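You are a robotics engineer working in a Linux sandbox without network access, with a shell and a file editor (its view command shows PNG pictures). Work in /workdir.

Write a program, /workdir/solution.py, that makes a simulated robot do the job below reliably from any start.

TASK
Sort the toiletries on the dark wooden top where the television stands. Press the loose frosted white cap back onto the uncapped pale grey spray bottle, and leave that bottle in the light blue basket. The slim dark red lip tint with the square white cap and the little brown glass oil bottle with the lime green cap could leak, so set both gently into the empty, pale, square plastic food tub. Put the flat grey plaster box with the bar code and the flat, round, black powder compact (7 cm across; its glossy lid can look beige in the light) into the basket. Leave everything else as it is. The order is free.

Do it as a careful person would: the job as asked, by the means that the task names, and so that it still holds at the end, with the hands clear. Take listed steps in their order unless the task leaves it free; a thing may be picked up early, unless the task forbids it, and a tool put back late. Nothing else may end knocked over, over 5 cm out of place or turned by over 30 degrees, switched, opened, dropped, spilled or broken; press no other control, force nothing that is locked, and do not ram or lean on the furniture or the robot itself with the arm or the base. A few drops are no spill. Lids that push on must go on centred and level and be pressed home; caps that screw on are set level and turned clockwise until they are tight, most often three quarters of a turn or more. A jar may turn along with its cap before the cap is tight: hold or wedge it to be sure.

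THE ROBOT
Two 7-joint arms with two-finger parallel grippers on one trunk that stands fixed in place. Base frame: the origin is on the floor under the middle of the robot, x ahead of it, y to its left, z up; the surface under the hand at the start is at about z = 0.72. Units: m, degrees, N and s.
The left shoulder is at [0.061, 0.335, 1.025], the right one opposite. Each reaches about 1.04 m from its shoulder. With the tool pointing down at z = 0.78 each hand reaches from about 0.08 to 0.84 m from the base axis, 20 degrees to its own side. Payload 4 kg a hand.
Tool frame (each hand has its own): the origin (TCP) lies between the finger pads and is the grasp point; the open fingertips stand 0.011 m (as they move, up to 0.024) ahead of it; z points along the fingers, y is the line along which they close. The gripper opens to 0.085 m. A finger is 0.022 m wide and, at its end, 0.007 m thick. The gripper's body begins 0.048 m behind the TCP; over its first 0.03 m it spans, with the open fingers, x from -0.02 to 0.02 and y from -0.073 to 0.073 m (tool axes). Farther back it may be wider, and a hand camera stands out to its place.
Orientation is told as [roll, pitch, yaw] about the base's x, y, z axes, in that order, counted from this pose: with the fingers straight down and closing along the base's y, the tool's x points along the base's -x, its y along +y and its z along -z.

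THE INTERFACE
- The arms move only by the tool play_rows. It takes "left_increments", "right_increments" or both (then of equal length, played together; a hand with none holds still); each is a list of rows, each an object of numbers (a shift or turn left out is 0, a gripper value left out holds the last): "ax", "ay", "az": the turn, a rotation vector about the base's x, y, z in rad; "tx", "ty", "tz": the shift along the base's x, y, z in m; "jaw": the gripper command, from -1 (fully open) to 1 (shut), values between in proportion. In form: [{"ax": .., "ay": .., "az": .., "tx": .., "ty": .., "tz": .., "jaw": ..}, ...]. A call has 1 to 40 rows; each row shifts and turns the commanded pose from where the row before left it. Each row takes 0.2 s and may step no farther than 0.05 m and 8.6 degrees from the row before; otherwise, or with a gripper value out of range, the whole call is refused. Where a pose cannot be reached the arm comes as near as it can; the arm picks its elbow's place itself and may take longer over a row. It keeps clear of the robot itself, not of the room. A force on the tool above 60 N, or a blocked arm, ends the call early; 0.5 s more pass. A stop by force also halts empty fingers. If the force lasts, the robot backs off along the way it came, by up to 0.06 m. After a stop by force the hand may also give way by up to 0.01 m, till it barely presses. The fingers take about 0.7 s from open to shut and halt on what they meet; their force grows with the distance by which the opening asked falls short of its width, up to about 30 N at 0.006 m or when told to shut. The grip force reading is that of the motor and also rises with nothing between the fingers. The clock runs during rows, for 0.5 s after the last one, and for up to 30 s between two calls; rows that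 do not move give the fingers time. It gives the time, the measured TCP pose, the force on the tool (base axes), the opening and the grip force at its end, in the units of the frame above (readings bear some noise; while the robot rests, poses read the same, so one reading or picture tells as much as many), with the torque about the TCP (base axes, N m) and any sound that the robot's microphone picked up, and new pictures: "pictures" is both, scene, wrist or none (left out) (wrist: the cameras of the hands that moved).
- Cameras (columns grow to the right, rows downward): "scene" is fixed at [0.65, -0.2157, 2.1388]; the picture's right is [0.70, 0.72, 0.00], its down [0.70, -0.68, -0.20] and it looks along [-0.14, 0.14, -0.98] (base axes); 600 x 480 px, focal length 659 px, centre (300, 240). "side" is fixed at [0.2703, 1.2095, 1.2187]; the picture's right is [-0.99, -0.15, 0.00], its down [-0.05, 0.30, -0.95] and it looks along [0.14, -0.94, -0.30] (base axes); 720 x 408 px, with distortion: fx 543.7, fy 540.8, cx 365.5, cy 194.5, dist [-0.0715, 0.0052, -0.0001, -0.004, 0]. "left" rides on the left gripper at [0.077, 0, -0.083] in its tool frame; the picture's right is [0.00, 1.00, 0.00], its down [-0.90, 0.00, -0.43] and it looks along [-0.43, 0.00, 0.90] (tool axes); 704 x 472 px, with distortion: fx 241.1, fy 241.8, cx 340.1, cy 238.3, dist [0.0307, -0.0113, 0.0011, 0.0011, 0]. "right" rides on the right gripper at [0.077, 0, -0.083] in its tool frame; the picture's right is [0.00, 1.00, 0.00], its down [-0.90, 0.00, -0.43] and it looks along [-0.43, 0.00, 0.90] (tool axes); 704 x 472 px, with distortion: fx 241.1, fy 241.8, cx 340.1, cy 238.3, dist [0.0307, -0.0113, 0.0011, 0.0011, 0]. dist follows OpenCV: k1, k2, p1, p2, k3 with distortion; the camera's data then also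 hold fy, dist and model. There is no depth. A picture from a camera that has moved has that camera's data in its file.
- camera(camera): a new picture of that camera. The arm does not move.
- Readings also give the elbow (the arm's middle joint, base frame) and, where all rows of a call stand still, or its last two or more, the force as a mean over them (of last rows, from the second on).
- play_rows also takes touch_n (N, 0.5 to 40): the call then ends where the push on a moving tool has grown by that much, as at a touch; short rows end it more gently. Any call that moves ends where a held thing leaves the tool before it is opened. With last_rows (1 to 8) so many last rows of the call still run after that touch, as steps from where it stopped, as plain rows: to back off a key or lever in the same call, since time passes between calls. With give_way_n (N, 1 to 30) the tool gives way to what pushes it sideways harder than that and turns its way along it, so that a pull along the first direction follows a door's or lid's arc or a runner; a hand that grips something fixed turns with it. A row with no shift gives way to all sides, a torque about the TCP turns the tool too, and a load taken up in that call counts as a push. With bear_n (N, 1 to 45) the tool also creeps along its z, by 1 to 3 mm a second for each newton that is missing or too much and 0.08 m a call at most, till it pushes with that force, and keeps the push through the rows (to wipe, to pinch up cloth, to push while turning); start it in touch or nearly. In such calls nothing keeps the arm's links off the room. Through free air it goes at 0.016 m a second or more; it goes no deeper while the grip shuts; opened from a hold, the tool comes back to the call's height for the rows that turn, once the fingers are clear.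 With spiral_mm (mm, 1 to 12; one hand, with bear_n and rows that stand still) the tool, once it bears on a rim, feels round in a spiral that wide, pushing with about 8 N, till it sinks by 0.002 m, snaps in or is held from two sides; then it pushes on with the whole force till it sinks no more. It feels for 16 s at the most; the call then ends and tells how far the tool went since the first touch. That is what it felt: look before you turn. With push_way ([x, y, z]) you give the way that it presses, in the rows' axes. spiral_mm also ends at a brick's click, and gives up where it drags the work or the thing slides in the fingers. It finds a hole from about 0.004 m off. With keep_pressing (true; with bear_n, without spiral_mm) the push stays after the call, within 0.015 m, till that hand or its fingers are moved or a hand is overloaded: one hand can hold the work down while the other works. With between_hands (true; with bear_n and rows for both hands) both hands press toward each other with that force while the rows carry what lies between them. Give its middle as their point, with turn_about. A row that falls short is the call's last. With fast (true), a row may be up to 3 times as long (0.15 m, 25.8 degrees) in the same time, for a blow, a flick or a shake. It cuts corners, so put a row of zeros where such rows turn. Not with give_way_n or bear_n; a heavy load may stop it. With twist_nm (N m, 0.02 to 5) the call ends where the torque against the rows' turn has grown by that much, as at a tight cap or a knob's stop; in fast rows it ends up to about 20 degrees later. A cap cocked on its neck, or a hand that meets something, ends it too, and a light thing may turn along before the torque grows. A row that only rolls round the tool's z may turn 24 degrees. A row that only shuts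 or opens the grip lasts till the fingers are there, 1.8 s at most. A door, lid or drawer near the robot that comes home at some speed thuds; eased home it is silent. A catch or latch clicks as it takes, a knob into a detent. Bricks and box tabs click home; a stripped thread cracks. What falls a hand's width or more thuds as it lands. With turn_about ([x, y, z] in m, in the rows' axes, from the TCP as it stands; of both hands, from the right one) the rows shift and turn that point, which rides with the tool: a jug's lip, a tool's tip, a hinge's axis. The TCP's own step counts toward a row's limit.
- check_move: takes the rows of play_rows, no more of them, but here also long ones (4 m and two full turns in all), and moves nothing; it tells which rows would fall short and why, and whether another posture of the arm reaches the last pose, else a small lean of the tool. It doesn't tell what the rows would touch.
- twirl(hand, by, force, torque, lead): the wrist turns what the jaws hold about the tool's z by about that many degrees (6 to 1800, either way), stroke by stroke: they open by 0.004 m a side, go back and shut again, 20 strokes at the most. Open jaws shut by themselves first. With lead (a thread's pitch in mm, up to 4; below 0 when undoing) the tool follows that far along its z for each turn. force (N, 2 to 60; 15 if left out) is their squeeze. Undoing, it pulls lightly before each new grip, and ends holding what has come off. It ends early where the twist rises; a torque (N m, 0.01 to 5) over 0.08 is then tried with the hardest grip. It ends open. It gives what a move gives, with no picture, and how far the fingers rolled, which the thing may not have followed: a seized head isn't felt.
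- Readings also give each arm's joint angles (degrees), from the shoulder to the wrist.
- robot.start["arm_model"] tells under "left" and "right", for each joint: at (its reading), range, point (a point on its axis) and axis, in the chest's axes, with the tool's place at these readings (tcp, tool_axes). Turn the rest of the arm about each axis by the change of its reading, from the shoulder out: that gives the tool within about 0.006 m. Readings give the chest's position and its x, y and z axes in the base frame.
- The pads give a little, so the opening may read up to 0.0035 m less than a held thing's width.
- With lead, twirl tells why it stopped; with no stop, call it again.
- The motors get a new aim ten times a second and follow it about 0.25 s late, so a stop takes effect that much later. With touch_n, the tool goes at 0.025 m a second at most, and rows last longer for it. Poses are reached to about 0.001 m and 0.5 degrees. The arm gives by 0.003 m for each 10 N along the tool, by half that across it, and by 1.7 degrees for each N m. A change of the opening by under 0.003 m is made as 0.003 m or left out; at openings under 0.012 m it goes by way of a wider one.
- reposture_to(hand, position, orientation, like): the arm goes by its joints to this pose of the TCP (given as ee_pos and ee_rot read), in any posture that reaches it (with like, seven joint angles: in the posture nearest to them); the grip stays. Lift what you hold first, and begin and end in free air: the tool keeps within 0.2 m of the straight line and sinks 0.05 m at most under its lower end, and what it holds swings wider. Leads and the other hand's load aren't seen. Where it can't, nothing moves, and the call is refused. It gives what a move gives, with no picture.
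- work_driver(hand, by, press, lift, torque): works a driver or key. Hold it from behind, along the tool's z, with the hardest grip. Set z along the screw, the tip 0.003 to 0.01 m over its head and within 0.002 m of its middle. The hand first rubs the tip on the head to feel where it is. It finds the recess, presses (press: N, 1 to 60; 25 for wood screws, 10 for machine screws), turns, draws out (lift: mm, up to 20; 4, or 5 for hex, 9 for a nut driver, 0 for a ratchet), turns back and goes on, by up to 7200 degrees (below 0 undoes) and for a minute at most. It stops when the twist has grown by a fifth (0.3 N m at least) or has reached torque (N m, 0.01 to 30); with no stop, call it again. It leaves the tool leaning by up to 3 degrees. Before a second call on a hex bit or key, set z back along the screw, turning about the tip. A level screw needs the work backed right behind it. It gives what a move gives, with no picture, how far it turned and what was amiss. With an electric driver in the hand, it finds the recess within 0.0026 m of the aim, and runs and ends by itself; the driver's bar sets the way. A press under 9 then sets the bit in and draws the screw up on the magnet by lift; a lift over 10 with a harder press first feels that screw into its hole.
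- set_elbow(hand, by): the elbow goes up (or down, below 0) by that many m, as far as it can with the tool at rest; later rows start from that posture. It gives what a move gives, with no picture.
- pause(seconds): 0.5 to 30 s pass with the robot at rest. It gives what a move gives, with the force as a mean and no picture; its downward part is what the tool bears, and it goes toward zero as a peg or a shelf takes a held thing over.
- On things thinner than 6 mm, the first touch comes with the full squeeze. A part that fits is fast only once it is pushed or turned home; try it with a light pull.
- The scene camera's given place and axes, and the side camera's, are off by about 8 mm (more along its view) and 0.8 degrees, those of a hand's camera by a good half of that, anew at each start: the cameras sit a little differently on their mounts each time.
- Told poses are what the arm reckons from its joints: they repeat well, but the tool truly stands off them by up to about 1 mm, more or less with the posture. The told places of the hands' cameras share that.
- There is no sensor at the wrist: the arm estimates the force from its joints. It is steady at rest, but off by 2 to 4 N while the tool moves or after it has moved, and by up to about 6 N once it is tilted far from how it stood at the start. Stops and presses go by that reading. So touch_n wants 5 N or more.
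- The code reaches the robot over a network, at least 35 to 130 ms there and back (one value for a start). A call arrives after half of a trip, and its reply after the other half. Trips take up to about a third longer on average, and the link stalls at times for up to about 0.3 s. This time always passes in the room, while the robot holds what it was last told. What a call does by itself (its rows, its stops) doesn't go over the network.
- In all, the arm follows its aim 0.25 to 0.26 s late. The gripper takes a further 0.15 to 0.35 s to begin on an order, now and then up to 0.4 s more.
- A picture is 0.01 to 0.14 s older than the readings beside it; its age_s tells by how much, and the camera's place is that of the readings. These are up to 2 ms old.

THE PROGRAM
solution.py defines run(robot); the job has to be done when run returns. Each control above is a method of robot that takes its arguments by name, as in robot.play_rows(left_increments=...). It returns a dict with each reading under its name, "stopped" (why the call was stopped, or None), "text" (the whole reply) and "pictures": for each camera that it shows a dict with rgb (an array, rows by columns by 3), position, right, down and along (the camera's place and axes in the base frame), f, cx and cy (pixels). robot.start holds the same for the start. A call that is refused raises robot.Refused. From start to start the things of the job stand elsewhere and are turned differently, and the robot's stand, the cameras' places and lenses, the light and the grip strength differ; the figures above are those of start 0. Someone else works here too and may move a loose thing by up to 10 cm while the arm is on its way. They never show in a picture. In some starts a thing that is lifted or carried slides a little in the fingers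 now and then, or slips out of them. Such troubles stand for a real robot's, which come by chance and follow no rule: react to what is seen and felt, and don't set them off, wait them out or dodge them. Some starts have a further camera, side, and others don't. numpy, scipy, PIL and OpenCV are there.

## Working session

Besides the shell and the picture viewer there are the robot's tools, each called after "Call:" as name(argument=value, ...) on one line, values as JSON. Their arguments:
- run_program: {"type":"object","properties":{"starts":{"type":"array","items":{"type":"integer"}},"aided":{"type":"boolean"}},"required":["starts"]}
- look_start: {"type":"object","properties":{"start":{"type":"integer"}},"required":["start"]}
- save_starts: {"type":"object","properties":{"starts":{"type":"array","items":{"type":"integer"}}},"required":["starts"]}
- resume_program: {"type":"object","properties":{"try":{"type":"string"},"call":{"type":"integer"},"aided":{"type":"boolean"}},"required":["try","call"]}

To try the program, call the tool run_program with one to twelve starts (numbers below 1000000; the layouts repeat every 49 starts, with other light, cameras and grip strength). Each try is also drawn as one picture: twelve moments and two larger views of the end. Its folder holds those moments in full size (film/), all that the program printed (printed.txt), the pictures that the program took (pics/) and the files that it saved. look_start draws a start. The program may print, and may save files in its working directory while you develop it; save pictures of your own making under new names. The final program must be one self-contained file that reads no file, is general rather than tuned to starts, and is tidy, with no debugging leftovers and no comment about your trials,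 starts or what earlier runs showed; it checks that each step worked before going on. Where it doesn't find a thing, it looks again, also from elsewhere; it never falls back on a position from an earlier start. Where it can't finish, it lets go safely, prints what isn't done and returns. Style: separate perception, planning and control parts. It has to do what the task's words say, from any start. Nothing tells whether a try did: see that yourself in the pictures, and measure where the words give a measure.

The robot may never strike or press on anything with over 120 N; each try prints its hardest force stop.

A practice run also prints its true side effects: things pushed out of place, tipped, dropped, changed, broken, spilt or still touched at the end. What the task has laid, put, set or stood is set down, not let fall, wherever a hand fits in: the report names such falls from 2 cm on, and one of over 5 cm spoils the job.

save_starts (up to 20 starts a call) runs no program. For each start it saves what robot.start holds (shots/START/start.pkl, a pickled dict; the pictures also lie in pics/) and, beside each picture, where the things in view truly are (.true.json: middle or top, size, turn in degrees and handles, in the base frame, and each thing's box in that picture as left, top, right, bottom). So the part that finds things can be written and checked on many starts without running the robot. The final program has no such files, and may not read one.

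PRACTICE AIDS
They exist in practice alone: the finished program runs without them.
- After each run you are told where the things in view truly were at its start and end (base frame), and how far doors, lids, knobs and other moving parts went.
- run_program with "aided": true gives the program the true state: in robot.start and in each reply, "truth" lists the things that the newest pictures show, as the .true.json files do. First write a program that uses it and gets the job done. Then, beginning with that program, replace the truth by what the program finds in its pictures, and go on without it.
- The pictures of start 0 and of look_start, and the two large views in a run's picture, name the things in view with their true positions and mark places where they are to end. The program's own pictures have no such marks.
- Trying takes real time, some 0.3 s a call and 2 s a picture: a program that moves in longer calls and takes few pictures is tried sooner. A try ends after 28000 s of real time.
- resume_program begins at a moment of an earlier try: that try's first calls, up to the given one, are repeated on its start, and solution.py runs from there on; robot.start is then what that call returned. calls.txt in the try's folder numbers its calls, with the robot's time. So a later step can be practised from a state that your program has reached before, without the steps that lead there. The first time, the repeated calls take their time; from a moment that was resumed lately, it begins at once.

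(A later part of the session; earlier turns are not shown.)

Call:
run_program(starts=[70001,70005,70009,70013,70017,70021,70025,70029,70033,70037,70041,70045])

```text
start 70001: the program ran to its end; ended at 324 s after 299 calls; force stops 0; side effects: none; picture: runs/046_start70001/film.png
truly, at the start (base frame, m): face mist bottle middle [0.588, -0.021, 0.779], turned -15.0 degrees; lip tint middle [0.675, 0.133, 0.757], turned -110.0 degrees; food box middle [0.89, 0.284, 0.745], turned -27.0 degrees; hair oil bottle middle [0.87, 0.149, 0.755], turned -135.0 degrees; powder compact middle [0.777, 0.176, 0.725], turned 169.0 degrees; plastic basket middle [0.632, 0.052, 0.774], turned -148.0 degrees; plaster box middle [0.397, -0.13, 0.729], turned -85.0 degrees; television middle [0.68, -0.206, 0.925], turned -135.0 degrees; face mist bottle button middle [0.588, -0.021, 0.848], slid to -0.0 (shut 0.0, open 0.005); pill box lid middle [0.442, -0.125, 0.732], turned to -0.0 degrees (shut 0.0, open 105.0); pill box middle [0.442, -0.125, 0.724], turned -157.0 degrees; face mist bottle cap middle [0.552, -0.113, 0.738], turned -135.0 degrees; battery pack middle [0.436, -0.212, 0.728], turned -131.0 degrees; floss box lid middle [0.531, -0.2, 0.733], turned to -0.0 degrees (shut 0.0, open 105.0); eraser middle [0.498, -0.193, 0.724], turned -130.0 degrees; day cream tube middle [0.568, 0.065, 0.78], turned 116.0 degrees
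truly, at the end (base frame, m): face mist bottle middle [0.589, -0.02, 0.779], turned -15.0 degrees; lip tint middle [0.91, 0.289, 0.757], turned 180.0 degrees; food box middle [0.89, 0.284, 0.745], turned -27.0 degrees; hair oil bottle middle [0.871, 0.278, 0.758], turned -110.0 degrees; powder compact middle [0.684, 0.037, 0.8], turned 112.0 degrees; plastic basket middle [0.632, 0.051, 0.774], turned -148.0 degrees; plaster box middle [0.685, 0.028, 0.821], turned 40.0 degrees; pill box lid middle [0.442, -0.125, 0.732], turned to -0.0 degrees (shut 0.0, open 105.0); face mist bottle button middle [0.589, -0.02, 0.848], slid to -0.0 (shut 0.0, open 0.005); face mist bottle cap middle [0.589, -0.02, 0.843], turned -89.0 degrees; pill box middle [0.442, -0.125, 0.724], turned -157.0 degrees; battery pack middle [0.436, -0.212, 0.728], turned -131.0 degrees; paper slip middle [0.488, -0.086, 0.72], its own corners [[0.498, -0.037, 0.72], [0.44, -0.103, 0.72], [0.478, -0.136, 0.72], [0.536, -0.069, 0.72]], 100% lying open; eraser middle [0.498, -0.193, 0.724], turned -130.0 degrees; body scrub tube middle [0.571, 0.023, 0.782], turned 144.0 degrees; hair pin middle [0.46, -0.255, 0.723], turned -139.0 degrees
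truly, parts that move: face mist bottle button slides from 0 (shut) to 5 (open) mm: -0 at the start, -0 to -0 on the way, -0 at the end; pill box lid turns from 0 (shut) to 105 (open) degrees: -0 at the start, -0 to -0 on the way, -0 at the end; floss box lid turns from 0 (shut) to 105 (open) degrees: -0 at the start, -0 to -0 on the way, -0 at the end; powder compact lid turns from 0 (shut) to 110 (open) degrees: -0 at the start, -0 to -0 on the way, -0 at the end; television power button slides from 0 (shut) to 2 (open) mm: -0 at the start, -0 to -0 on the way, -0 at the end; earbud case lid turns from 0 (shut) to 105 (open) degrees: -0 at the start, -0 to -0 on the way, -0 at the end
The bottle is capped and all four things are in their containers.

start 70005: the program ran to its end; ended at 318 s after 303 calls; force stops 0; side effects: none; picture: runs/046_start70005/film.png
truly, at the start (base frame, m): face mist bottle middle [0.553, -0.056, 0.779], turned -15.0 degrees; lip tint middle [0.639, 0.098, 0.757], turned -110.0 degrees; food box middle [0.897, 0.178, 0.745], turned 70.0 degrees; hair oil bottle middle [0.834, 0.113, 0.755], turned -135.0 degrees; powder compact middle [0.828, 0.299, 0.725], turned -64.0 degrees; plastic basket middle [0.596, 0.016, 0.774], turned -148.0 degrees; plaster box middle [0.361, -0.165, 0.729], turned -85.0 degrees; television middle [0.645, -0.241, 0.925], turned -135.0 degrees; face mist bottle button middle [0.553, -0.056, 0.848], slid to -0.0 (shut 0.0, open 0.005); pill box lid middle [0.407, -0.16, 0.732], turned to -0.0 degrees (shut 0.0, open 105.0); face mist bottle cap middle [0.516, -0.148, 0.738], turned -135.0 degrees; pill box middle [0.407, -0.16, 0.724], turned -157.0 degrees; floss box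 lid middle [0.496, -0.235, 0.733], turned to -0.0 degrees (shut 0.0, open 105.0); body scrub tube middle [0.536, -0.012, 0.782], turned 144.0 degrees; eraser middle [0.462, -0.228, 0.724], turned -130.0 degrees; battery pack middle [0.401, -0.248, 0.728], turned -131.0 degrees
truly, at the end (base frame, m): face mist bottle middle [0.553, -0.056, 0.779], turned -15.0 degrees; lip tint middle [0.914, 0.187, 0.757], turned 170.0 degrees; food box middle [0.897, 0.178, 0.745], turned 70.0 degrees; hair oil bottle middle [0.88, 0.171, 0.758], turned -110.0 degrees; powder compact middle [0.645, -0.001, 0.8], turned -121.0 degrees; plastic basket middle [0.596, 0.016, 0.774], turned -148.0 degrees; plaster box middle [0.652, -0.01, 0.82], turned 34.0 degrees; face mist bottle button middle [0.553, -0.056, 0.848], slid to -0.0 (shut 0.0, open 0.005); face mist bottle cap middle [0.553, -0.056, 0.843], turned -81.0 degrees; pill box lid middle [0.407, -0.16, 0.732], turned to -0.0 degrees (shut 0.0, open 105.0); pill box middle [0.407, -0.16, 0.724], turned -157.0 degrees; paper slip middle [0.453, -0.122, 0.72], its own corners [[0.463, -0.072, 0.72], [0.405, -0.138, 0.72], [0.443, -0.171, 0.72], [0.5, -0.105, 0.72]], 100% lying open; body scrub tube middle [0.536, -0.012, 0.782], turned 144.0 degrees; day cream tube middle [0.533, 0.029, 0.78], turned 116.0 degrees; television middle [0.645, -0.241, 0.925], turned -135.0 degrees; battery pack middle [0.401, -0.248, 0.728], turned -131.0 degrees
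truly, parts that move: face mist bottle button slides from 0 (shut) to 5 (open) mm: -0 at the start, -0 to -0 on the way, -0 at the end; pill box lid turns from 0 (shut) to 105 (open) degrees: -0 at the start, -0 to -0 on the way, -0 at the end; floss box lid turns from 0 (shut) to 105 (open) degrees: -0 at the start, -0 to -0 on the way, -0 at the end; television power button slides from 0 (shut) to 2 (open) mm: -0 at the start, -0 to -0 on the way, -0 at the end; powder compact lid turns from 0 (shut) to 110 (open) degrees: -0 at the start, -0 to -0 on the way, -0 at the end; earbud case lid turns from 0 (shut) to 105 (open) degrees: -0 at the start, -0 to -0 on the way, -0 at the end
The bottle is capped and all four things are in their containers.

start 70009: the program ran to its end; ended at 338 s after 306 calls; force stops 0; side effects: none; picture: runs/046_start70009/film.png
truly, at the start (base frame, m): face mist bottle middle [0.588, -0.021, 0.779], turned -15.0 degrees; lip tint middle [0.675, 0.133, 0.757], turned -110.0 degrees; food box middle [0.87, 0.34, 0.745], turned 127.0 degrees; hair oil bottle middle [0.87, 0.149, 0.755], turned -135.0 degrees; powder compact middle [0.793, 0.166, 0.725], turned 147.0 degrees; plastic basket middle [0.632, 0.052, 0.774], turned -148.0 degrees; plaster box middle [0.397, -0.13, 0.729], turned -85.0 degrees; television middle [0.68, -0.206, 0.925], turned -135.0 degrees; lip tint cap middle [0.675, 0.133, 0.803], turned -110.0 degrees; face wash tube middle [0.596, 0.083, 0.782], turned 95.0 degrees; day cream tube middle [0.568, 0.065, 0.78], turned 116.0 degrees; face mist bottle button middle [0.588, -0.021, 0.848], slid to -0.0 (shut 0.0, open 0.005); body scrub tube middle [0.571, 0.023, 0.782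], turned 144.0 degrees; baby shoe middle [0.645, 0.035, 0.774]; baby shoe middle [0.692, 0.069, 0.774]; pill box lid middle [0.442, -0.125, 0.732], turned to -0.0 degrees (shut 0.0, open 105.0)
truly, at the end (base frame, m): face mist bottle middle [0.589, -0.021, 0.779], turned -15.0 degrees; lip tint middle [0.89, 0.336, 0.757], turned 170.0 degrees; food box middle [0.87, 0.34, 0.745], turned 127.0 degrees; hair oil bottle middle [0.853, 0.341, 0.758], turned -39.0 degrees; powder compact middle [0.68, 0.034, 0.8], turned 163.0 degrees; plastic basket middle [0.632, 0.052, 0.774], turned -148.0 degrees; plaster box middle [0.691, 0.032, 0.821], turned 41.0 degrees; pill box lid middle [0.442, -0.125, 0.732], turned to -0.0 degrees (shut 0.0, open 105.0); face mist bottle button middle [0.589, -0.021, 0.848], slid to -0.0 (shut 0.0, open 0.005); face mist bottle cap middle [0.589, -0.021, 0.843], turned -67.0 degrees; pill box middle [0.442, -0.125, 0.724], turned -157.0 degrees; battery pack middle [0.436, -0.212, 0.728], turned -131.0 degrees; paper slip middle [0.488, -0.086, 0.72], its own corners [[0.498, -0.037, 0.72], [0.44, -0.103, 0.72], [0.478, -0.136, 0.72], [0.536, -0.069, 0.72]], 100% lying open; eraser middle [0.498, -0.193, 0.724], turned -130.0 degrees; body scrub tube middle [0.571, 0.023, 0.782], turned 144.0 degrees; television middle [0.68, -0.206, 0.925], turned -135.0 degrees
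truly, parts that move: face mist bottle button slides from 0 (shut) to 5 (open) mm: -0 at the start, -0 to -0 on the way, -0 at the end; pill box lid turns from 0 (shut) to 105 (open) degrees: -0 at the start, -0 to -0 on the way, -0 at the end; powder compact lid turns from 0 (shut) to 110 (open) degrees: -0 at the start, -0 to -0 on the way, -0 at the end; television power button slides from 0 (shut) to 2 (open) mm: -0 at the start, -0 to -0 on the way, -0 at the end; earbud case lid turns from 0 (shut) to 105 (open) degrees: -0 at the start, -0 to -0 on the way, -0 at the end; floss box lid turns from 0 (shut) to 105 (open) degrees: -0 at the start, -0 to -0 on the way, -0 at the end
The bottle is capped and all four things are in their containers.

start 70013: the program ran to its end; ended at 302 s after 307 calls; force stops 0; side effects: none; picture: runs/046_start70013/film.png
truly, at the start (base frame, m): face mist bottle middle [0.553, -0.056, 0.779], turned -15.0 degrees; lip tint middle [0.639, 0.098, 0.757], turned -110.0 degrees; food box middle [0.951, 0.418, 0.745], turned -97.0 degrees; hair oil bottle middle [0.834, 0.113, 0.755], turned -135.0 degrees; powder compact middle [0.773, 0.238, 0.725], turned 82.0 degrees; plastic basket middle [0.596, 0.016, 0.774], turned -148.0 degrees; plaster box middle [0.361, -0.165, 0.729], turned -85.0 degrees; television middle [0.645, -0.241, 0.925], turned -135.0 degrees; face mist bottle button middle [0.553, -0.056, 0.848], slid to -0.0 (shut 0.0, open 0.005); body scrub tube middle [0.536, -0.012, 0.782], turned 144.0 degrees; face mist bottle cap middle [0.516, -0.148, 0.738], turned -135.0 degrees; pill box lid middle [0.407, -0.16, 0.732], turned to -0.0 degrees (shut 0.0, open 105.0); pill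 box middle [0.407, -0.16, 0.724], turned -157.0 degrees; paper slip middle [0.453, -0.122, 0.72], its own corners [[0.463, -0.072, 0.72], [0.405, -0.138, 0.72], [0.443, -0.171, 0.72], [0.5, -0.105, 0.72]], 100% lying open; day cream tube middle [0.533, 0.029, 0.78], turned 116.0 degrees; floss box lid middle [0.496, -0.235, 0.733], turned to -0.0 degrees (shut 0.0, open 105.0)
truly, at the end (base frame, m): face mist bottle middle [0.553, -0.056, 0.779], turned -15.0 degrees; lip tint middle [0.967, 0.429, 0.757], turned -170.0 degrees; food box middle [0.951, 0.418, 0.745], turned -97.0 degrees; hair oil bottle middle [0.937, 0.407, 0.758], turned -99.0 degrees; powder compact middle [0.651, 0.002, 0.8], turned 72.0 degrees; plastic basket middle [0.596, 0.016, 0.774], turned -148.0 degrees; plaster box middle [0.648, -0.013, 0.82], turned 32.0 degrees; face mist bottle button middle [0.553, -0.056, 0.848], slid to -0.0 (shut 0.0, open 0.005); face mist bottle cap middle [0.553, -0.056, 0.843], turned -79.0 degrees; pill box lid middle [0.407, -0.16, 0.732], turned to -0.0 degrees (shut 0.0, open 105.0); pill box middle [0.407, -0.16, 0.724], turned -157.0 degrees; paper slip middle [0.453, -0.122, 0.72], its own corners [[0.463, -0.072, 0.72], [0.405, -0.138, 0.72], [0.443, -0.171, 0.72], [0.5, -0.105, 0.72]], 100% lying open; body scrub tube middle [0.536, -0.012, 0.782], turned 144.0 degrees; day cream tube middle [0.533, 0.029, 0.78], turned 116.0 degrees; television middle [0.645, -0.241, 0.925], turned -135.0 degrees; battery pack middle [0.401, -0.248, 0.728], turned -131.0 degrees
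truly, parts that move: face mist bottle button slides from 0 (shut) to 5 (open) mm: -0 at the start, -0 to -0 on the way, -0 at the end; pill box lid turns from 0 (shut) to 105 (open) degrees: -0 at the start, -0 to -0 on the way, -0 at the end; floss box lid turns from 0 (shut) to 105 (open) degrees: -0 at the start, -0 to -0 on the way, -0 at the end; powder compact lid turns from 0 (shut) to 110 (open) degrees: -0 at the start, -0 to -0 on the way, -0 at the end; television power button slides from 0 (shut) to 2 (open) mm: -0 at the start, -0 to -0 on the way, -0 at the end; earbud case lid turns from 0 (shut) to 105 (open) degrees: -0 at the start, -0 to -0 on the way, -0 at the end
The bottle is capped and all four things are in their containers.

start 70017: the program ran to its end; ended at 303 s after 310 calls; force stops 0; side effects: none; picture: runs/046_start70017/film.png
truly, at the start (base frame, m): face mist bottle middle [0.553, -0.127, 0.779], turned -15.0 degrees; lip tint middle [0.639, 0.027, 0.757], turned -110.0 degrees; food box middle [0.916, 0.25, 0.745], turned -9.0 degrees; hair oil bottle middle [0.834, 0.043, 0.755], turned -135.0 degrees; powder compact middle [0.709, 0.089, 0.725], turned -37.0 degrees; plastic basket middle [0.596, -0.055, 0.774], turned -148.0 degrees; plaster box middle [0.361, -0.236, 0.729], turned -85.0 degrees; face mist bottle button middle [0.553, -0.127, 0.848], slid to -0.0 (shut 0.0, open 0.005); television middle [0.645, -0.312, 0.925], turned -135.0 degrees; body scrub tube middle [0.536, -0.083, 0.782], turned 144.0 degrees; lip tint cap middle [0.639, 0.027, 0.803], turned -110.0 degrees; face wash tube middle [0.56, -0.023, 0.782], turned 95.0 degrees; day cream tube middle [0.533, -0.041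, 0.78], turned 116.0 degrees; face mist bottle cap middle [0.516, -0.219, 0.738], turned -135.0 degrees; pill box lid middle [0.407, -0.231, 0.732], turned to -0.0 degrees (shut 0.0, open 105.0); baby shoe middle [0.61, -0.071, 0.774]
truly, at the end (base frame, m): face mist bottle middle [0.554, -0.126, 0.779], turned -15.0 degrees; lip tint middle [0.932, 0.261, 0.757], turned 180.0 degrees; food box middle [0.916, 0.25, 0.745], turned -9.0 degrees; hair oil bottle middle [0.901, 0.24, 0.758], turned -111.0 degrees; powder compact middle [0.653, -0.067, 0.8], turned -11.0 degrees; plastic basket middle [0.597, -0.055, 0.774], turned -148.0 degrees; plaster box middle [0.659, -0.074, 0.82], turned 36.0 degrees; face mist bottle button middle [0.554, -0.126, 0.848], slid to -0.0 (shut 0.0, open 0.005); face mist bottle cap middle [0.554, -0.126, 0.843], turned 30.0 degrees; body scrub tube middle [0.536, -0.083, 0.782], turned 144.0 degrees; pill box lid middle [0.407, -0.231, 0.732], turned to -0.0 degrees (shut 0.0, open 105.0); pill box middle [0.407, -0.231, 0.724], turned -157.0 degrees; day cream tube middle [0.533, -0.041, 0.78], turned 116.0 degrees; paper slip middle [0.453, -0.192, 0.72], its own corners [[0.463, -0.143, 0.72], [0.405, -0.209, 0.72], [0.443, -0.242, 0.72], [0.5, -0.175, 0.72]], 100% lying open; television middle [0.645, -0.312, 0.925], turned -135.0 degrees; face wash tube middle [0.56, -0.023, 0.782], turned 95.0 degrees
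truly, parts that move: face mist bottle button slides from 0 (shut) to 5 (open) mm: -0 at the start, -0 to -0 on the way, -0 at the end; pill box lid turns from 0 (shut) to 105 (open) degrees: -0 at the start, -0 to -0 on the way, -0 at the end; powder compact lid turns from 0 (shut) to 110 (open) degrees: -0 at the start, -0 to -0 on the way, -0 at the end; television power button slides from 0 (shut) to 2 (open) mm: -0 at the start, -0 to -0 on the way, -0 at the end; floss box lid turns from 0 (shut) to 105 (open) degrees: -0 at the start, -0 to -0 on the way, -0 at the end; earbud case lid turns from 0 (shut) to 105 (open) degrees: -0 at the start, -0 to -0 on the way, -0 at the end
The bottle is capped and all four things are in their containers.

start 70021: the program ran to its end; ended at 300 s after 289 calls; force stops 0; side effects: none; picture: runs/046_start70021/film.png
truly, at the start (base frame, m): face mist bottle middle [0.48, -0.199, 0.779], turned 30.0 degrees; lip tint middle [0.433, -0.029, 0.757], turned -65.0 degrees; food box middle [0.574, 0.371, 0.745], turned 168.0 degrees; hair oil bottle middle [0.56, 0.12, 0.755], turned -90.0 degrees; powder compact middle [0.475, 0.087, 0.725], turned -103.0 degrees; plastic basket middle [0.46, -0.117, 0.774], turned -103.0 degrees; plaster box middle [0.422, -0.412, 0.729], turned -40.0 degrees; face mist bottle button middle [0.48, -0.199, 0.848], slid to -0.0 (shut 0.0, open 0.005); television middle [0.676, -0.265, 0.925], turned -90.0 degrees; lid middle [0.56, 0.12, 0.787], turned -90.0 degrees; body scrub tube middle [0.438, -0.18, 0.782], turned -171.0 degrees; lip tint cap middle [0.433, -0.029, 0.803], turned -65.0 degrees; day cream tube middle [0.406, -0.153, 0.78], turned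 161.0 degrees; face wash tube middle [0.412, -0.12, 0.782], turned 140.0 degrees; baby shoe middle [0.482, -0.12, 0.774]; baby shoe middle [0.491, -0.062, 0.774]
truly, at the end (base frame, m): face mist bottle middle [0.481, -0.199, 0.779], turned 30.0 degrees; lip tint middle [0.589, 0.382, 0.757], turned 70.0 degrees; food box middle [0.574, 0.371, 0.745], turned 168.0 degrees; hair oil bottle middle [0.559, 0.359, 0.758], turned -119.0 degrees; powder compact middle [0.508, -0.092, 0.8], turned 137.0 degrees; plastic basket middle [0.46, -0.117, 0.774], turned -103.0 degrees; plaster box middle [0.517, -0.102, 0.82], turned 77.0 degrees; face mist bottle button middle [0.481, -0.199, 0.848], slid to -0.0 (shut 0.0, open 0.005); face mist bottle cap middle [0.481, -0.199, 0.843], turned -80.0 degrees; day cream tube middle [0.406, -0.153, 0.78], turned 161.0 degrees; face wash tube middle [0.412, -0.12, 0.782], turned 140.0 degrees; body scrub tube middle [0.438, -0.18, 0.782], turned -171.0 degrees; powder compact lid middle [0.511, -0.093, 0.809], turned to -0.0 degrees (shut 0.0, open 110.0); baby shoe middle [0.48, -0.119, 0.774]; baby shoe middle [0.49, -0.061, 0.774]; body scrub tube cap middle [0.438, -0.18, 0.732], turned -171.0 degrees
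truly, parts that move: face mist bottle button slides from 0 (shut) to 5 (open) mm: -0 at the start, -0 to -0 on the way, -0 at the end; pill box lid turns from 0 (shut) to 105 (open) degrees: -0 at the start, -0 to -0 on the way, -0 at the end; powder compact lid turns from 0 (shut) to 110 (open) degrees: -0 at the start, -0 to -0 on the way, -0 at the end; television power button slides from 0 (shut) to 2 (open) mm: -0 at the start, -0 to -0 on the way, -0 at the end; floss box lid turns from 0 (shut) to 105 (open) degrees: -0 at the start, -0 to -0 on the way, -0 at the end; earbud case lid turns from 0 (shut) to 105 (open) degrees: -0 at the start, -0 to -0 on the way, -0 at the end
The bottle is capped and all four things are in their containers.

start 70025: the program ran to its end; ended at 397 s after 409 calls; force stops 0; side effects: none; picture: runs/046_start70025/film.png
truly, at the start (base frame, m): face mist bottle middle [0.517, -0.092, 0.779], turned -15.0 degrees; lip tint middle [0.604, 0.062, 0.757], turned -110.0 degrees; food box middle [0.838, 0.211, 0.745], turned 81.0 degrees; hair oil bottle middle [0.799, 0.078, 0.755], turned -135.0 degrees; powder compact middle [0.689, 0.142, 0.725], turned 139.0 degrees; plastic basket middle [0.561, -0.019, 0.774], turned -148.0 degrees; plaster box middle [0.326, -0.201, 0.729], turned -85.0 degrees; television middle [0.609, -0.277, 0.925], turned -135.0 degrees; face mist bottle button middle [0.517, -0.092, 0.848], slid to -0.0 (shut 0.0, open 0.005); lip tint cap middle [0.604, 0.062, 0.803], turned -110.0 degrees; body scrub tube middle [0.5, -0.048, 0.782], turned 144.0 degrees; face wash tube middle [0.525, 0.012, 0.782], turned 95.0 degrees; day cream tube middle [0.497, -0.006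, 0.78], turned 116.0 degrees; face mist bottle cap middle [0.481, -0.184, 0.738], turned -135.0 degrees; pill box lid middle [0.371, -0.196, 0.732], turned to -0.0 degrees (shut 0.0, open 105.0); baby shoe middle [0.574, -0.036, 0.774]
truly, at the end (base frame, m): face mist bottle middle [0.518, -0.092, 0.779], turned -15.0 degrees; lip tint middle [0.849, 0.198, 0.757], turned 160.0 degrees; food box middle [0.838, 0.211, 0.745], turned 81.0 degrees; hair oil bottle middle [0.826, 0.228, 0.758], turned -49.0 degrees; powder compact middle [0.604, -0.04, 0.8], turned 70.0 degrees; plastic basket middle [0.561, -0.019, 0.774], turned -148.0 degrees; plaster box middle [0.626, -0.037, 0.819], turned 38.0 degrees; face mist bottle button middle [0.518, -0.092, 0.848], slid to -0.0 (shut 0.0, open 0.005); face mist bottle cap middle [0.518, -0.092, 0.843], turned 21.0 degrees; body scrub tube middle [0.5, -0.048, 0.782], turned 144.0 degrees; day cream tube middle [0.497, -0.006, 0.78], turned 116.0 degrees; pill box lid middle [0.371, -0.196, 0.732], turned to -0.0 degrees (shut 0.0, open 105.0); pill box middle [0.372, -0.196, 0.724], turned -157.0 degrees; paper slip middle [0.417, -0.157, 0.72], its own corners [[0.427, -0.107, 0.72], [0.369, -0.174, 0.72], [0.407, -0.207, 0.72], [0.465, -0.14, 0.72]], 100% lying open; television middle [0.609, -0.277, 0.925], turned -135.0 degrees; face wash tube middle [0.525, 0.012, 0.782], turned 95.0 degrees
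truly, parts that move: face mist bottle button slides from 0 (shut) to 5 (open) mm: -0 at the start, -0 to -0 on the way, -0 at the end; pill box lid turns from 0 (shut) to 105 (open) degrees: -0 at the start, -0 to -0 on the way, -0 at the end; powder compact lid turns from 0 (shut) to 110 (open) degrees: -0 at the start, -0 to -0 on the way, -0 at the end; television power button slides from 0 (shut) to 2 (open) mm: -0 at the start, -0 to -0 on the way, -0 at the end; floss box lid turns from 0 (shut) to 105 (open) degrees: -0 at the start, -0 to -0 on the way, -0 at the end; earbud case lid turns from 0 (shut) to 105 (open) degrees: -0 at the start, -0 to -0 on the way, -0 at the end
The bottle is capped and all four things are in their containers.

start 70029: the program ran to its end; ended at 305 s after 300 calls; force stops 0; side effects: none; picture: runs/046_start70029/film.png
truly, at the start (base frame, m): face mist bottle middle [0.553, -0.056, 0.779], turned -15.0 degrees; lip tint middle [0.639, 0.098, 0.757], turned -110.0 degrees; food box middle [0.836, 0.307, 0.745], turned 126.0 degrees; hair oil bottle middle [0.834, 0.113, 0.755], turned -135.0 degrees; powder compact middle [0.88, 0.168, 0.725], turned 133.0 degrees; plastic basket middle [0.596, 0.016, 0.774], turned -148.0 degrees; plaster box middle [0.361, -0.165, 0.729], turned -85.0 degrees; television middle [0.645, -0.241, 0.925], turned -135.0 degrees; face mist bottle button middle [0.553, -0.056, 0.848], slid to -0.0 (shut 0.0, open 0.005); day cream tube middle [0.533, 0.029, 0.78], turned 116.0 degrees; face wash tube middle [0.56, 0.048, 0.782], turned 95.0 degrees; lip tint cap middle [0.639, 0.098, 0.803], turned -110.0 degrees; body scrub tube middle [0.536, -0.012,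 0.782], turned 144.0 degrees; face mist bottle cap middle [0.516, -0.148, 0.738], turned -135.0 degrees; pill box lid middle [0.407, -0.16, 0.732], turned to -0.0 degrees (shut 0.0, open 105.0); pill box middle [0.407, -0.161, 0.724], turned -157.0 degrees
truly, at the end (base frame, m): face mist bottle middle [0.553, -0.057, 0.779], turned -15.0 degrees; lip tint middle [0.834, 0.288, 0.757], turned 179.0 degrees; food box middle [0.836, 0.307, 0.745], turned 126.0 degrees; hair oil bottle middle [0.839, 0.325, 0.758], turned -38.0 degrees; powder compact middle [0.645, -0.002, 0.8], turned 92.0 degrees; plastic basket middle [0.596, 0.016, 0.774], turned -148.0 degrees; plaster box middle [0.652, -0.01, 0.82], turned 34.0 degrees; face mist bottle button middle [0.553, -0.057, 0.848], slid to -0.0 (shut 0.0, open 0.005); face mist bottle cap middle [0.553, -0.057, 0.843], turned -128.0 degrees; pill box lid middle [0.407, -0.16, 0.732], turned to -0.0 degrees (shut 0.0, open 105.0); pill box middle [0.407, -0.161, 0.724], turned -157.0 degrees; paper slip middle [0.453, -0.122, 0.72], its own corners [[0.463, -0.072, 0.72], [0.405, -0.138, 0.72], [0.443, -0.171, 0.72], [0.5, -0.105, 0.72]], 100% lying open; body scrub tube middle [0.536, -0.012, 0.782], turned 144.0 degrees; day cream tube middle [0.533, 0.029, 0.78], turned 116.0 degrees; television middle [0.645, -0.241, 0.925], turned -135.0 degrees; battery pack middle [0.401, -0.248, 0.728], turned -131.0 degrees
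truly, parts that move: face mist bottle button slides from 0 (shut) to 5 (open) mm: -0 at the start, -0 to -0 on the way, -0 at the end; pill box lid turns from 0 (shut) to 105 (open) degrees: -0 at the start, -0 to -0 on the way, -0 at the end; earbud case lid turns from 0 (shut) to 105 (open) degrees: -0 at the start, -0 to -0 on the way, -0 at the end; television power button slides from 0 (shut) to 2 (open) mm: -0 at the start, -0 to -0 on the way, -0 at the end; powder compact lid turns from 0 (shut) to 110 (open) degrees: -0 at the start, -0 to -0 on the way, -0 at the end; floss box lid turns from 0 (shut) to 105 (open) degrees: -0 at the start, -0 to -0 on the way, -0 at the end
The bottle is capped and all four things are in their containers.

start 70033: the program ran to its end; ended at 288 s after 275 calls; force stops 0; side effects: none; picture: runs/046_start70033/film.png
truly, at the start (base frame, m): face mist bottle middle [0.481, 0.351, 0.779], turned 30.0 degrees; lip tint middle [0.433, 0.521, 0.757], turned -65.0 degrees; food box middle [0.515, 0.922, 0.745], turned -64.0 degrees; hair oil bottle middle [0.56, 0.67, 0.755], turned -90.0 degrees; powder compact middle [0.448, 0.676, 0.725], turned -113.0 degrees; plastic basket middle [0.461, 0.433, 0.774], turned -103.0 degrees; plaster box middle [0.423, 0.138, 0.729], turned -40.0 degrees; face mist bottle button middle [0.481, 0.351, 0.848], slid to -0.0 (shut 0.0, open 0.005); lip tint cap middle [0.433, 0.521, 0.803], turned -65.0 degrees; face wash tube middle [0.413, 0.43, 0.782], turned 140.0 degrees; day cream tube middle [0.406, 0.397, 0.78], turned 161.0 degrees; body scrub tube middle [0.438, 0.37, 0.782], turned -171.0 degrees; baby shoe middle [0.482, 0.43, 0.774]; baby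 shoe middle [0.491, 0.488, 0.774]; television middle [0.677, 0.285, 0.925], turned -90.0 degrees; face mask box middle [0.481, 0.421, 0.74], turned -103.0 degrees
truly, at the end (base frame, m): face mist bottle middle [0.481, 0.351, 0.779], turned 30.0 degrees; lip tint middle [0.532, 0.916, 0.757], turned -110.0 degrees; food box middle [0.515, 0.922, 0.745], turned -64.0 degrees; hair oil bottle middle [0.498, 0.928, 0.758], turned 20.0 degrees; powder compact middle [0.507, 0.455, 0.8], turned -97.0 degrees; plastic basket middle [0.461, 0.433, 0.774], turned -103.0 degrees; plaster box middle [0.514, 0.435, 0.82], turned 77.0 degrees; face mist bottle button middle [0.481, 0.351, 0.848], slid to -0.0 (shut 0.0, open 0.005); face wash tube middle [0.413, 0.43, 0.782], turned 140.0 degrees; powder compact lid middle [0.51, 0.454, 0.809], turned to -0.0 degrees (shut 0.0, open 110.0); face mist bottle cap middle [0.481, 0.351, 0.843], turned -79.0 degrees; day cream tube middle [0.406, 0.397, 0.78], turned 161.0 degrees; baby shoe middle [0.491, 0.488, 0.774]; baby shoe middle [0.481, 0.431, 0.774]; body scrub tube middle [0.438, 0.37, 0.782], turned -171.0 degrees; soap box middle [0.484, 0.487, 0.74], turned -13.0 degrees
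truly, parts that move: face mist bottle button slides from 0 (shut) to 5 (open) mm: -0 at the start, -0 to -0 on the way, -0 at the end; pill box lid turns from 0 (shut) to 105 (open) degrees: -0 at the start, -0 to -0 on the way, -0 at the end; floss box lid turns from 0 (shut) to 105 (open) degrees: -0 at the start, -0 to -0 on the way, -0 at the end; powder compact lid turns from 0 (shut) to 110 (open) degrees: -0 at the start, -0 to -0 on the way, -0 at the end; television power button slides from 0 (shut) to 2 (open) mm: -0 at the start, -0 to -0 on the way, -0 at the end
The bottle is capped and all four things are in their containers.

start 70037: the program ran to its end; ended at 280 s after 284 calls; force stops 0; side effects: none; picture: runs/046_start70037/film.png
truly, at the start (base frame, m): face mist bottle middle [0.482, -0.056, 0.779], turned -15.0 degrees; lip tint middle [0.569, 0.098, 0.757], turned -110.0 degrees; food box middle [0.863, 0.361, 0.745], turned -176.0 degrees; hair oil bottle middle [0.764, 0.113, 0.755], turned -135.0 degrees; powder compact middle [0.693, 0.247, 0.725], turned 171.0 degrees; plastic basket middle [0.526, 0.016, 0.774], turned -148.0 degrees; plaster box middle [0.291, -0.165, 0.729], turned -85.0 degrees; television middle [0.574, -0.241, 0.925], turned -135.0 degrees; face mist bottle button middle [0.482, -0.056, 0.848], slid to -0.0 (shut 0.0, open 0.005); body scrub tube middle [0.465, -0.012, 0.782], turned 144.0 degrees; day cream tube middle [0.462, 0.029, 0.78], turned 116.0 degrees; baby shoe middle [0.539, -0.001, 0.774]; face mist bottle cap middle [0.445, -0.148, 0.738], turned -135.0 degrees; face wash tube middle [0.489, 0.048, 0.782], turned 95.0 degrees; lip tint cap middle [0.569, 0.098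, 0.803], turned -110.0 degrees; body scrub tube cap middle [0.465, -0.012, 0.732], turned 144.0 degrees
truly, at the end (base frame, m): face mist bottle middle [0.482, -0.057, 0.779], turned -15.0 degrees; lip tint middle [0.851, 0.346, 0.757], turned 180.0 degrees; food box middle [0.863, 0.361, 0.745], turned -176.0 degrees; hair oil bottle middle [0.875, 0.375, 0.758], turned -57.0 degrees; powder compact middle [0.579, 0.002, 0.8], turned 166.0 degrees; plastic basket middle [0.526, 0.016, 0.774], turned -148.0 degrees; plaster box middle [0.585, -0.006, 0.82], turned 35.0 degrees; face mist bottle button middle [0.482, -0.057, 0.848], slid to -0.0 (shut 0.0, open 0.005); face mist bottle cap middle [0.482, -0.057, 0.843], turned -110.0 degrees; body scrub tube middle [0.465, -0.012, 0.782], turned 144.0 degrees; day cream tube middle [0.462, 0.029, 0.78], turned 116.0 degrees; pill box lid middle [0.336, -0.16, 0.732], turned to -0.0 degrees (shut 0.0, open 105.0); pill box middle [0.336, -0.161, 0.724], turned -157.0 degrees; paper slip middle [0.382, -0.122, 0.72], its own corners [[0.392, -0.072, 0.72], [0.334, -0.138, 0.72], [0.372, -0.171, 0.72], [0.43, -0.105, 0.72]], 100% lying open; face wash tube middle [0.49, 0.048, 0.782], turned 95.0 degrees; television middle [0.574, -0.241, 0.925], turned -135.0 degrees
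truly, parts that move: face mist bottle button slides from 0 (shut) to 5 (open) mm: -0 at the start, -0 to -0 on the way, -0 at the end; pill box lid turns from 0 (shut) to 105 (open) degrees: -0 at the start, -0 to -0 on the way, -0 at the end; powder compact lid turns from 0 (shut) to 110 (open) degrees: -0 at the start, -0 to -0 on the way, -0 at the end; television power button slides from 0 (shut) to 2 (open) mm: -0 at the start, -0 to -0 on the way, -0 at the end; floss box lid turns from 0 (shut) to 105 (open) degrees: -0 at the start, -0 to -0 on the way, -0 at the end
The bottle is capped and all four things are in their containers.

start 70041: the program ran to its end; ended at 848 s after 818 calls; force stops 0; side effects: none; picture: runs/046_start70041/film.png
truly, at the start (base frame, m): face mist bottle middle [0.623, -0.056, 0.779], turned -15.0 degrees; food box middle [0.914, 0.25, 0.745], turned 17.0 degrees; hair oil bottle middle [0.905, 0.113, 0.755], turned -135.0 degrees; powder compact middle [0.805, 0.146, 0.725], turned -81.0 degrees; plastic basket middle [0.667, 0.016, 0.774], turned -148.0 degrees; plaster box middle [0.432, -0.165, 0.729], turned -85.0 degrees; face mist bottle button middle [0.623, -0.056, 0.848], slid to -0.0 (shut 0.0, open 0.005); television middle [0.715, -0.241, 0.925], turned -135.0 degrees; day cream tube middle [0.603, 0.029, 0.78], turned 116.0 degrees; body scrub tube middle [0.607, -0.012, 0.782], turned 144.0 degrees; pill box lid middle [0.477, -0.16, 0.732], turned to -0.0 degrees (shut 0.0, open 105.0); face wash tube middle [0.631, 0.048, 0.782], turned 95.0 degrees; pill box middle [0.478, -0.161, 0.724], turned -157.0 degrees; face mist bottle cap middle [0.587, -0.148, 0.738], turned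 -135.0 degrees; lip tint cap middle [0.71, 0.098, 0.803], turned -110.0 degrees; paper slip middle [0.523, -0.122, 0.72], its own corners [[0.533, -0.072, 0.72], [0.476, -0.138, 0.72], [0.513, -0.171, 0.72], [0.571, -0.105, 0.72]], 100% lying open
truly, at the end (base frame, m): face mist bottle middle [0.624, -0.056, 0.779], turned -15.0 degrees; lip tint middle [0.693, 0.089, 0.738], turned -72.0 degrees; food box middle [0.914, 0.25, 0.745], turned 17.0 degrees; hair oil bottle middle [0.931, 0.242, 0.758], turned -112.0 degrees; powder compact middle [0.715, -0.002, 0.8], turned -70.0 degrees; plastic basket middle [0.667, 0.016, 0.774], turned -148.0 degrees; plaster box middle [0.721, -0.011, 0.82], turned -147.0 degrees; pill box lid middle [0.477, -0.16, 0.732], turned to -0.0 degrees (shut 0.0, open 105.0); face mist bottle button middle [0.624, -0.056, 0.848], slid to -0.0 (shut 0.0, open 0.005); face mist bottle cap middle [0.624, -0.056, 0.843], turned 130.0 degrees; battery pack middle [0.471, -0.248, 0.728], turned -131.0 degrees; paper slip middle [0.523, -0.122, 0.72], its own corners [[0.533, -0.072, 0.72], [0.476, -0.138, 0.72], [0.513, -0.171, 0.72], [0.571, -0.105, 0.72]], 100% lying open; eraser middle [0.533, -0.228, 0.724], turned -130.0 degrees; hair pin middle [0.496, -0.291, 0.723], turned -139.0 degrees; television middle [0.715, -0.241, 0.925], turned -135.0 degrees; clear pin tray middle [0.502, -0.294, 0.726], turned -133.0 degrees
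truly, parts that move: face mist bottle button slides from 0 (shut) to 5 (open) mm: -0 at the start, -0 to -0 on the way, -0 at the end; pill box lid turns from 0 (shut) to 105 (open) degrees: -0 at the start, -0 to -0 on the way, -0 at the end; earbud case lid turns from 0 (shut) to 105 (open) degrees: -0 at the start, -0 to -0 on the way, -0 at the end; powder compact lid turns from 0 (shut) to 110 (open) degrees: -0 at the start, -0 to -0 on the way, -0 at the end; television power button slides from 0 (shut) to 2 (open) mm: -0 at the start, -0 to -0 on the way, -0 at the end; floss box lid turns from 0 (shut) to 105 (open) degrees: -0 at the start, -0 to -0 on the way, -0 at the end
Not done: lip tint into the tub (the lip tint was not found)

start 70045: the program ran to its end; ended at 288 s after 279 calls; force stops 0; side effects: none; picture: runs/046_start70045/film.png
truly, at the start (base frame, m): face mist bottle middle [0.517, -0.021, 0.779], turned -15.0 degrees; lip tint middle [0.604, 0.133, 0.757], turned -110.0 degrees; food box middle [0.827, 0.257, 0.745], turned -125.0 degrees; hair oil bottle middle [0.799, 0.149, 0.755], turned -135.0 degrees; powder compact middle [0.664, 0.202, 0.725], turned -38.0 degrees; plastic basket middle [0.561, 0.051, 0.774], turned -148.0 degrees; plaster box middle [0.326, -0.13, 0.729], turned -85.0 degrees; television middle [0.609, -0.206, 0.925], turned -135.0 degrees; face mist bottle button middle [0.517, -0.021, 0.848], slid to -0.0 (shut 0.0, open 0.005); face mist bottle cap middle [0.481, -0.113, 0.738], turned -135.0 degrees; floss box lid middle [0.461, -0.2, 0.733], turned to -0.0 degrees (shut 0.0, open 105.0); lip tint cap middle [0.604, 0.133, 0.803], turned -110.0 degrees; pill box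 lid middle [0.371, -0.125, 0.732], turned to -0.0 degrees (shut 0.0, open 105.0); eraser middle [0.427, -0.193, 0.724], turned -130.0 degrees; body scrub tube middle [0.5, 0.023, 0.782], turned 144.0 degrees; floss box middle [0.461, -0.2, 0.725], turned -148.0 degrees
truly, at the end (base frame, m): face mist bottle middle [0.517, -0.021, 0.779], turned -15.0 degrees; lip tint middle [0.824, 0.275, 0.757], turned 160.0 degrees; food box middle [0.827, 0.257, 0.745], turned -125.0 degrees; hair oil bottle middle [0.829, 0.239, 0.758], turned -119.0 degrees; powder compact middle [0.603, 0.03, 0.8], turned -132.0 degrees; plastic basket middle [0.561, 0.051, 0.774], turned -148.0 degrees; plaster box middle [0.617, 0.027, 0.819], turned 34.0 degrees; face mist bottle button middle [0.517, -0.021, 0.848], slid to -0.0 (shut 0.0, open 0.005); face mist bottle cap middle [0.517, -0.021, 0.843], turned -109.0 degrees; pill box lid middle [0.371, -0.125, 0.732], turned to -0.0 degrees (shut 0.0, open 105.0); pill box middle [0.372, -0.125, 0.724], turned -157.0 degrees; body scrub tube middle [0.5, 0.023, 0.782], turned 144.0 degrees; paper slip middle [0.417, -0.086, 0.72], its own corners [[0.427, -0.037, 0.72], [0.369, -0.103, 0.72], [0.407, -0.136, 0.72], [0.465, -0.069, 0.72]], 100% lying open; day cream tube middle [0.497, 0.065, 0.78], turned 116.0 degrees; battery pack middle [0.365, -0.212, 0.728], turned -131.0 degrees; television middle [0.609, -0.206, 0.925], turned -135.0 degrees
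truly, parts that move: face mist bottle button slides from 0 (shut) to 5 (open) mm: -0 at the start, -0 to -0 on the way, -0 at the end; floss box lid turns from 0 (shut) to 105 (open) degrees: -0 at the start, -0 to -0 on the way, -0 at the end; pill box lid turns from 0 (shut) to 105 (open) degrees: -0 at the start, -0 to -0 on the way, -0 at the end; powder compact lid turns from 0 (shut) to 110 (open) degrees: -0 at the start, -0 to -0 on the way, -0 at the end; television power button slides from 0 (shut) to 2 (open) mm: -0 at the start, -0 to -0 on the way, -0 at the end; earbud case lid turns from 0 (shut) to 105 (open) degrees: -0 at the start, -0 to -0 on the way, -0 at the end
The bottle is capped and all four things are in their containers.
```

```bash
cd /workdir; ls runs | tail -15; cat runs/046_start70041/printed.txt; grep -n -i -E "thud|slip|leaves|left the|stopped|slid" runs/046_start*/calls.txt | cut -c1-260 | head -60
```

```text
045_start2485
045_start2486
045_start2496
046_start70001
046_start70005
046_start70009
046_start70013
046_start70017
046_start70021
046_start70025
046_start70029
046_start70033
046_start70037
046_start70041
046_start70045
Not done: lip tint into the tub (the lip tint was not found)
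```

```bash
cd /workdir; head -30 runs/046_start70041/calls.txt | cut -c1-260; wc -l runs/046_start*/calls.txt; ls runs/046_start70041 runs/046_start70041/film; ls src dev
```

```text
1 0.3 s check_move
2 4.6 s play_rows
3 4.7 s check_move
4 8.2 s play_rows
5 8.3 s camera
6 8.4 s check_move
7 9.7 s play_rows
8 9.7 s camera
9 9.8 s check_move
10 11.9 s play_rows
11 12.0 s camera
12 12.1 s check_move
13 13.8 s play_rows
14 13.9 s camera
15 14.0 s check_move
16 15.2 s play_rows
17 15.3 s camera
18 15.4 s check_move
19 16.7 s play_rows
20 16.8 s camera
21 16.9 s check_move
22 18.2 s play_rows
23 18.2 s camera
24 18.3 s check_move
25 20.0 s play_rows
26 20.1 s camera
27 20.2 s check_move
28 21.3 s play_rows
29 21.4 s camera
30 23.3 s check_move
  299 runs/046_start70001/calls.txt
  303 runs/046_start70005/calls.txt
  306 runs/046_start70009/calls.txt
  307 runs/046_start70013/calls.txt
  310 runs/046_start70017/calls.txt
  289 runs/046_start70021/calls.txt
  409 runs/046_start70025/calls.txt
  300 runs/046_start70029/calls.txt
  275 runs/046_start70033/calls.txt
  284 runs/046_start70037/calls.txt
  818 runs/046_start70041/calls.txt
  279 runs/046_start70045/calls.txt
 4179 total
runs/046_start70041:
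calls.txt
film
film.png
pics
printed.txt
solution.py

runs/046_start70041/film:
00_0s.png
01_28s.png
02_88s.png
03_113s.png
04_145s.png
05_200s.png
06_252s.png
07_365s.png
08_456s.png
09_570s.png
10_781s.png
11_848s.png
dev:
base0.py
base1.py
bias.py
cal_test.py
calib_try.py
cam.py
chain.py
chain_compact.py
chain_moved.py
collect.py
debug.py
det_test.py
ed.py
edge_test.py
exp_cap.py
exp_drop.py
exp_move.py
exp_probe.py
exp_slip.py
exp_topple.py
mont.py
oilpics.py
pic.py
plan_test.py
probe.py
relief_show.py
rodpics.py
rods.py
shoes.py
stereo_try.py
summ.py
t1.py
tmp.py
util.py
why.py

src:
a_common.py
b_perception.py
c_planning.py
d_control.py
e_job.py
```

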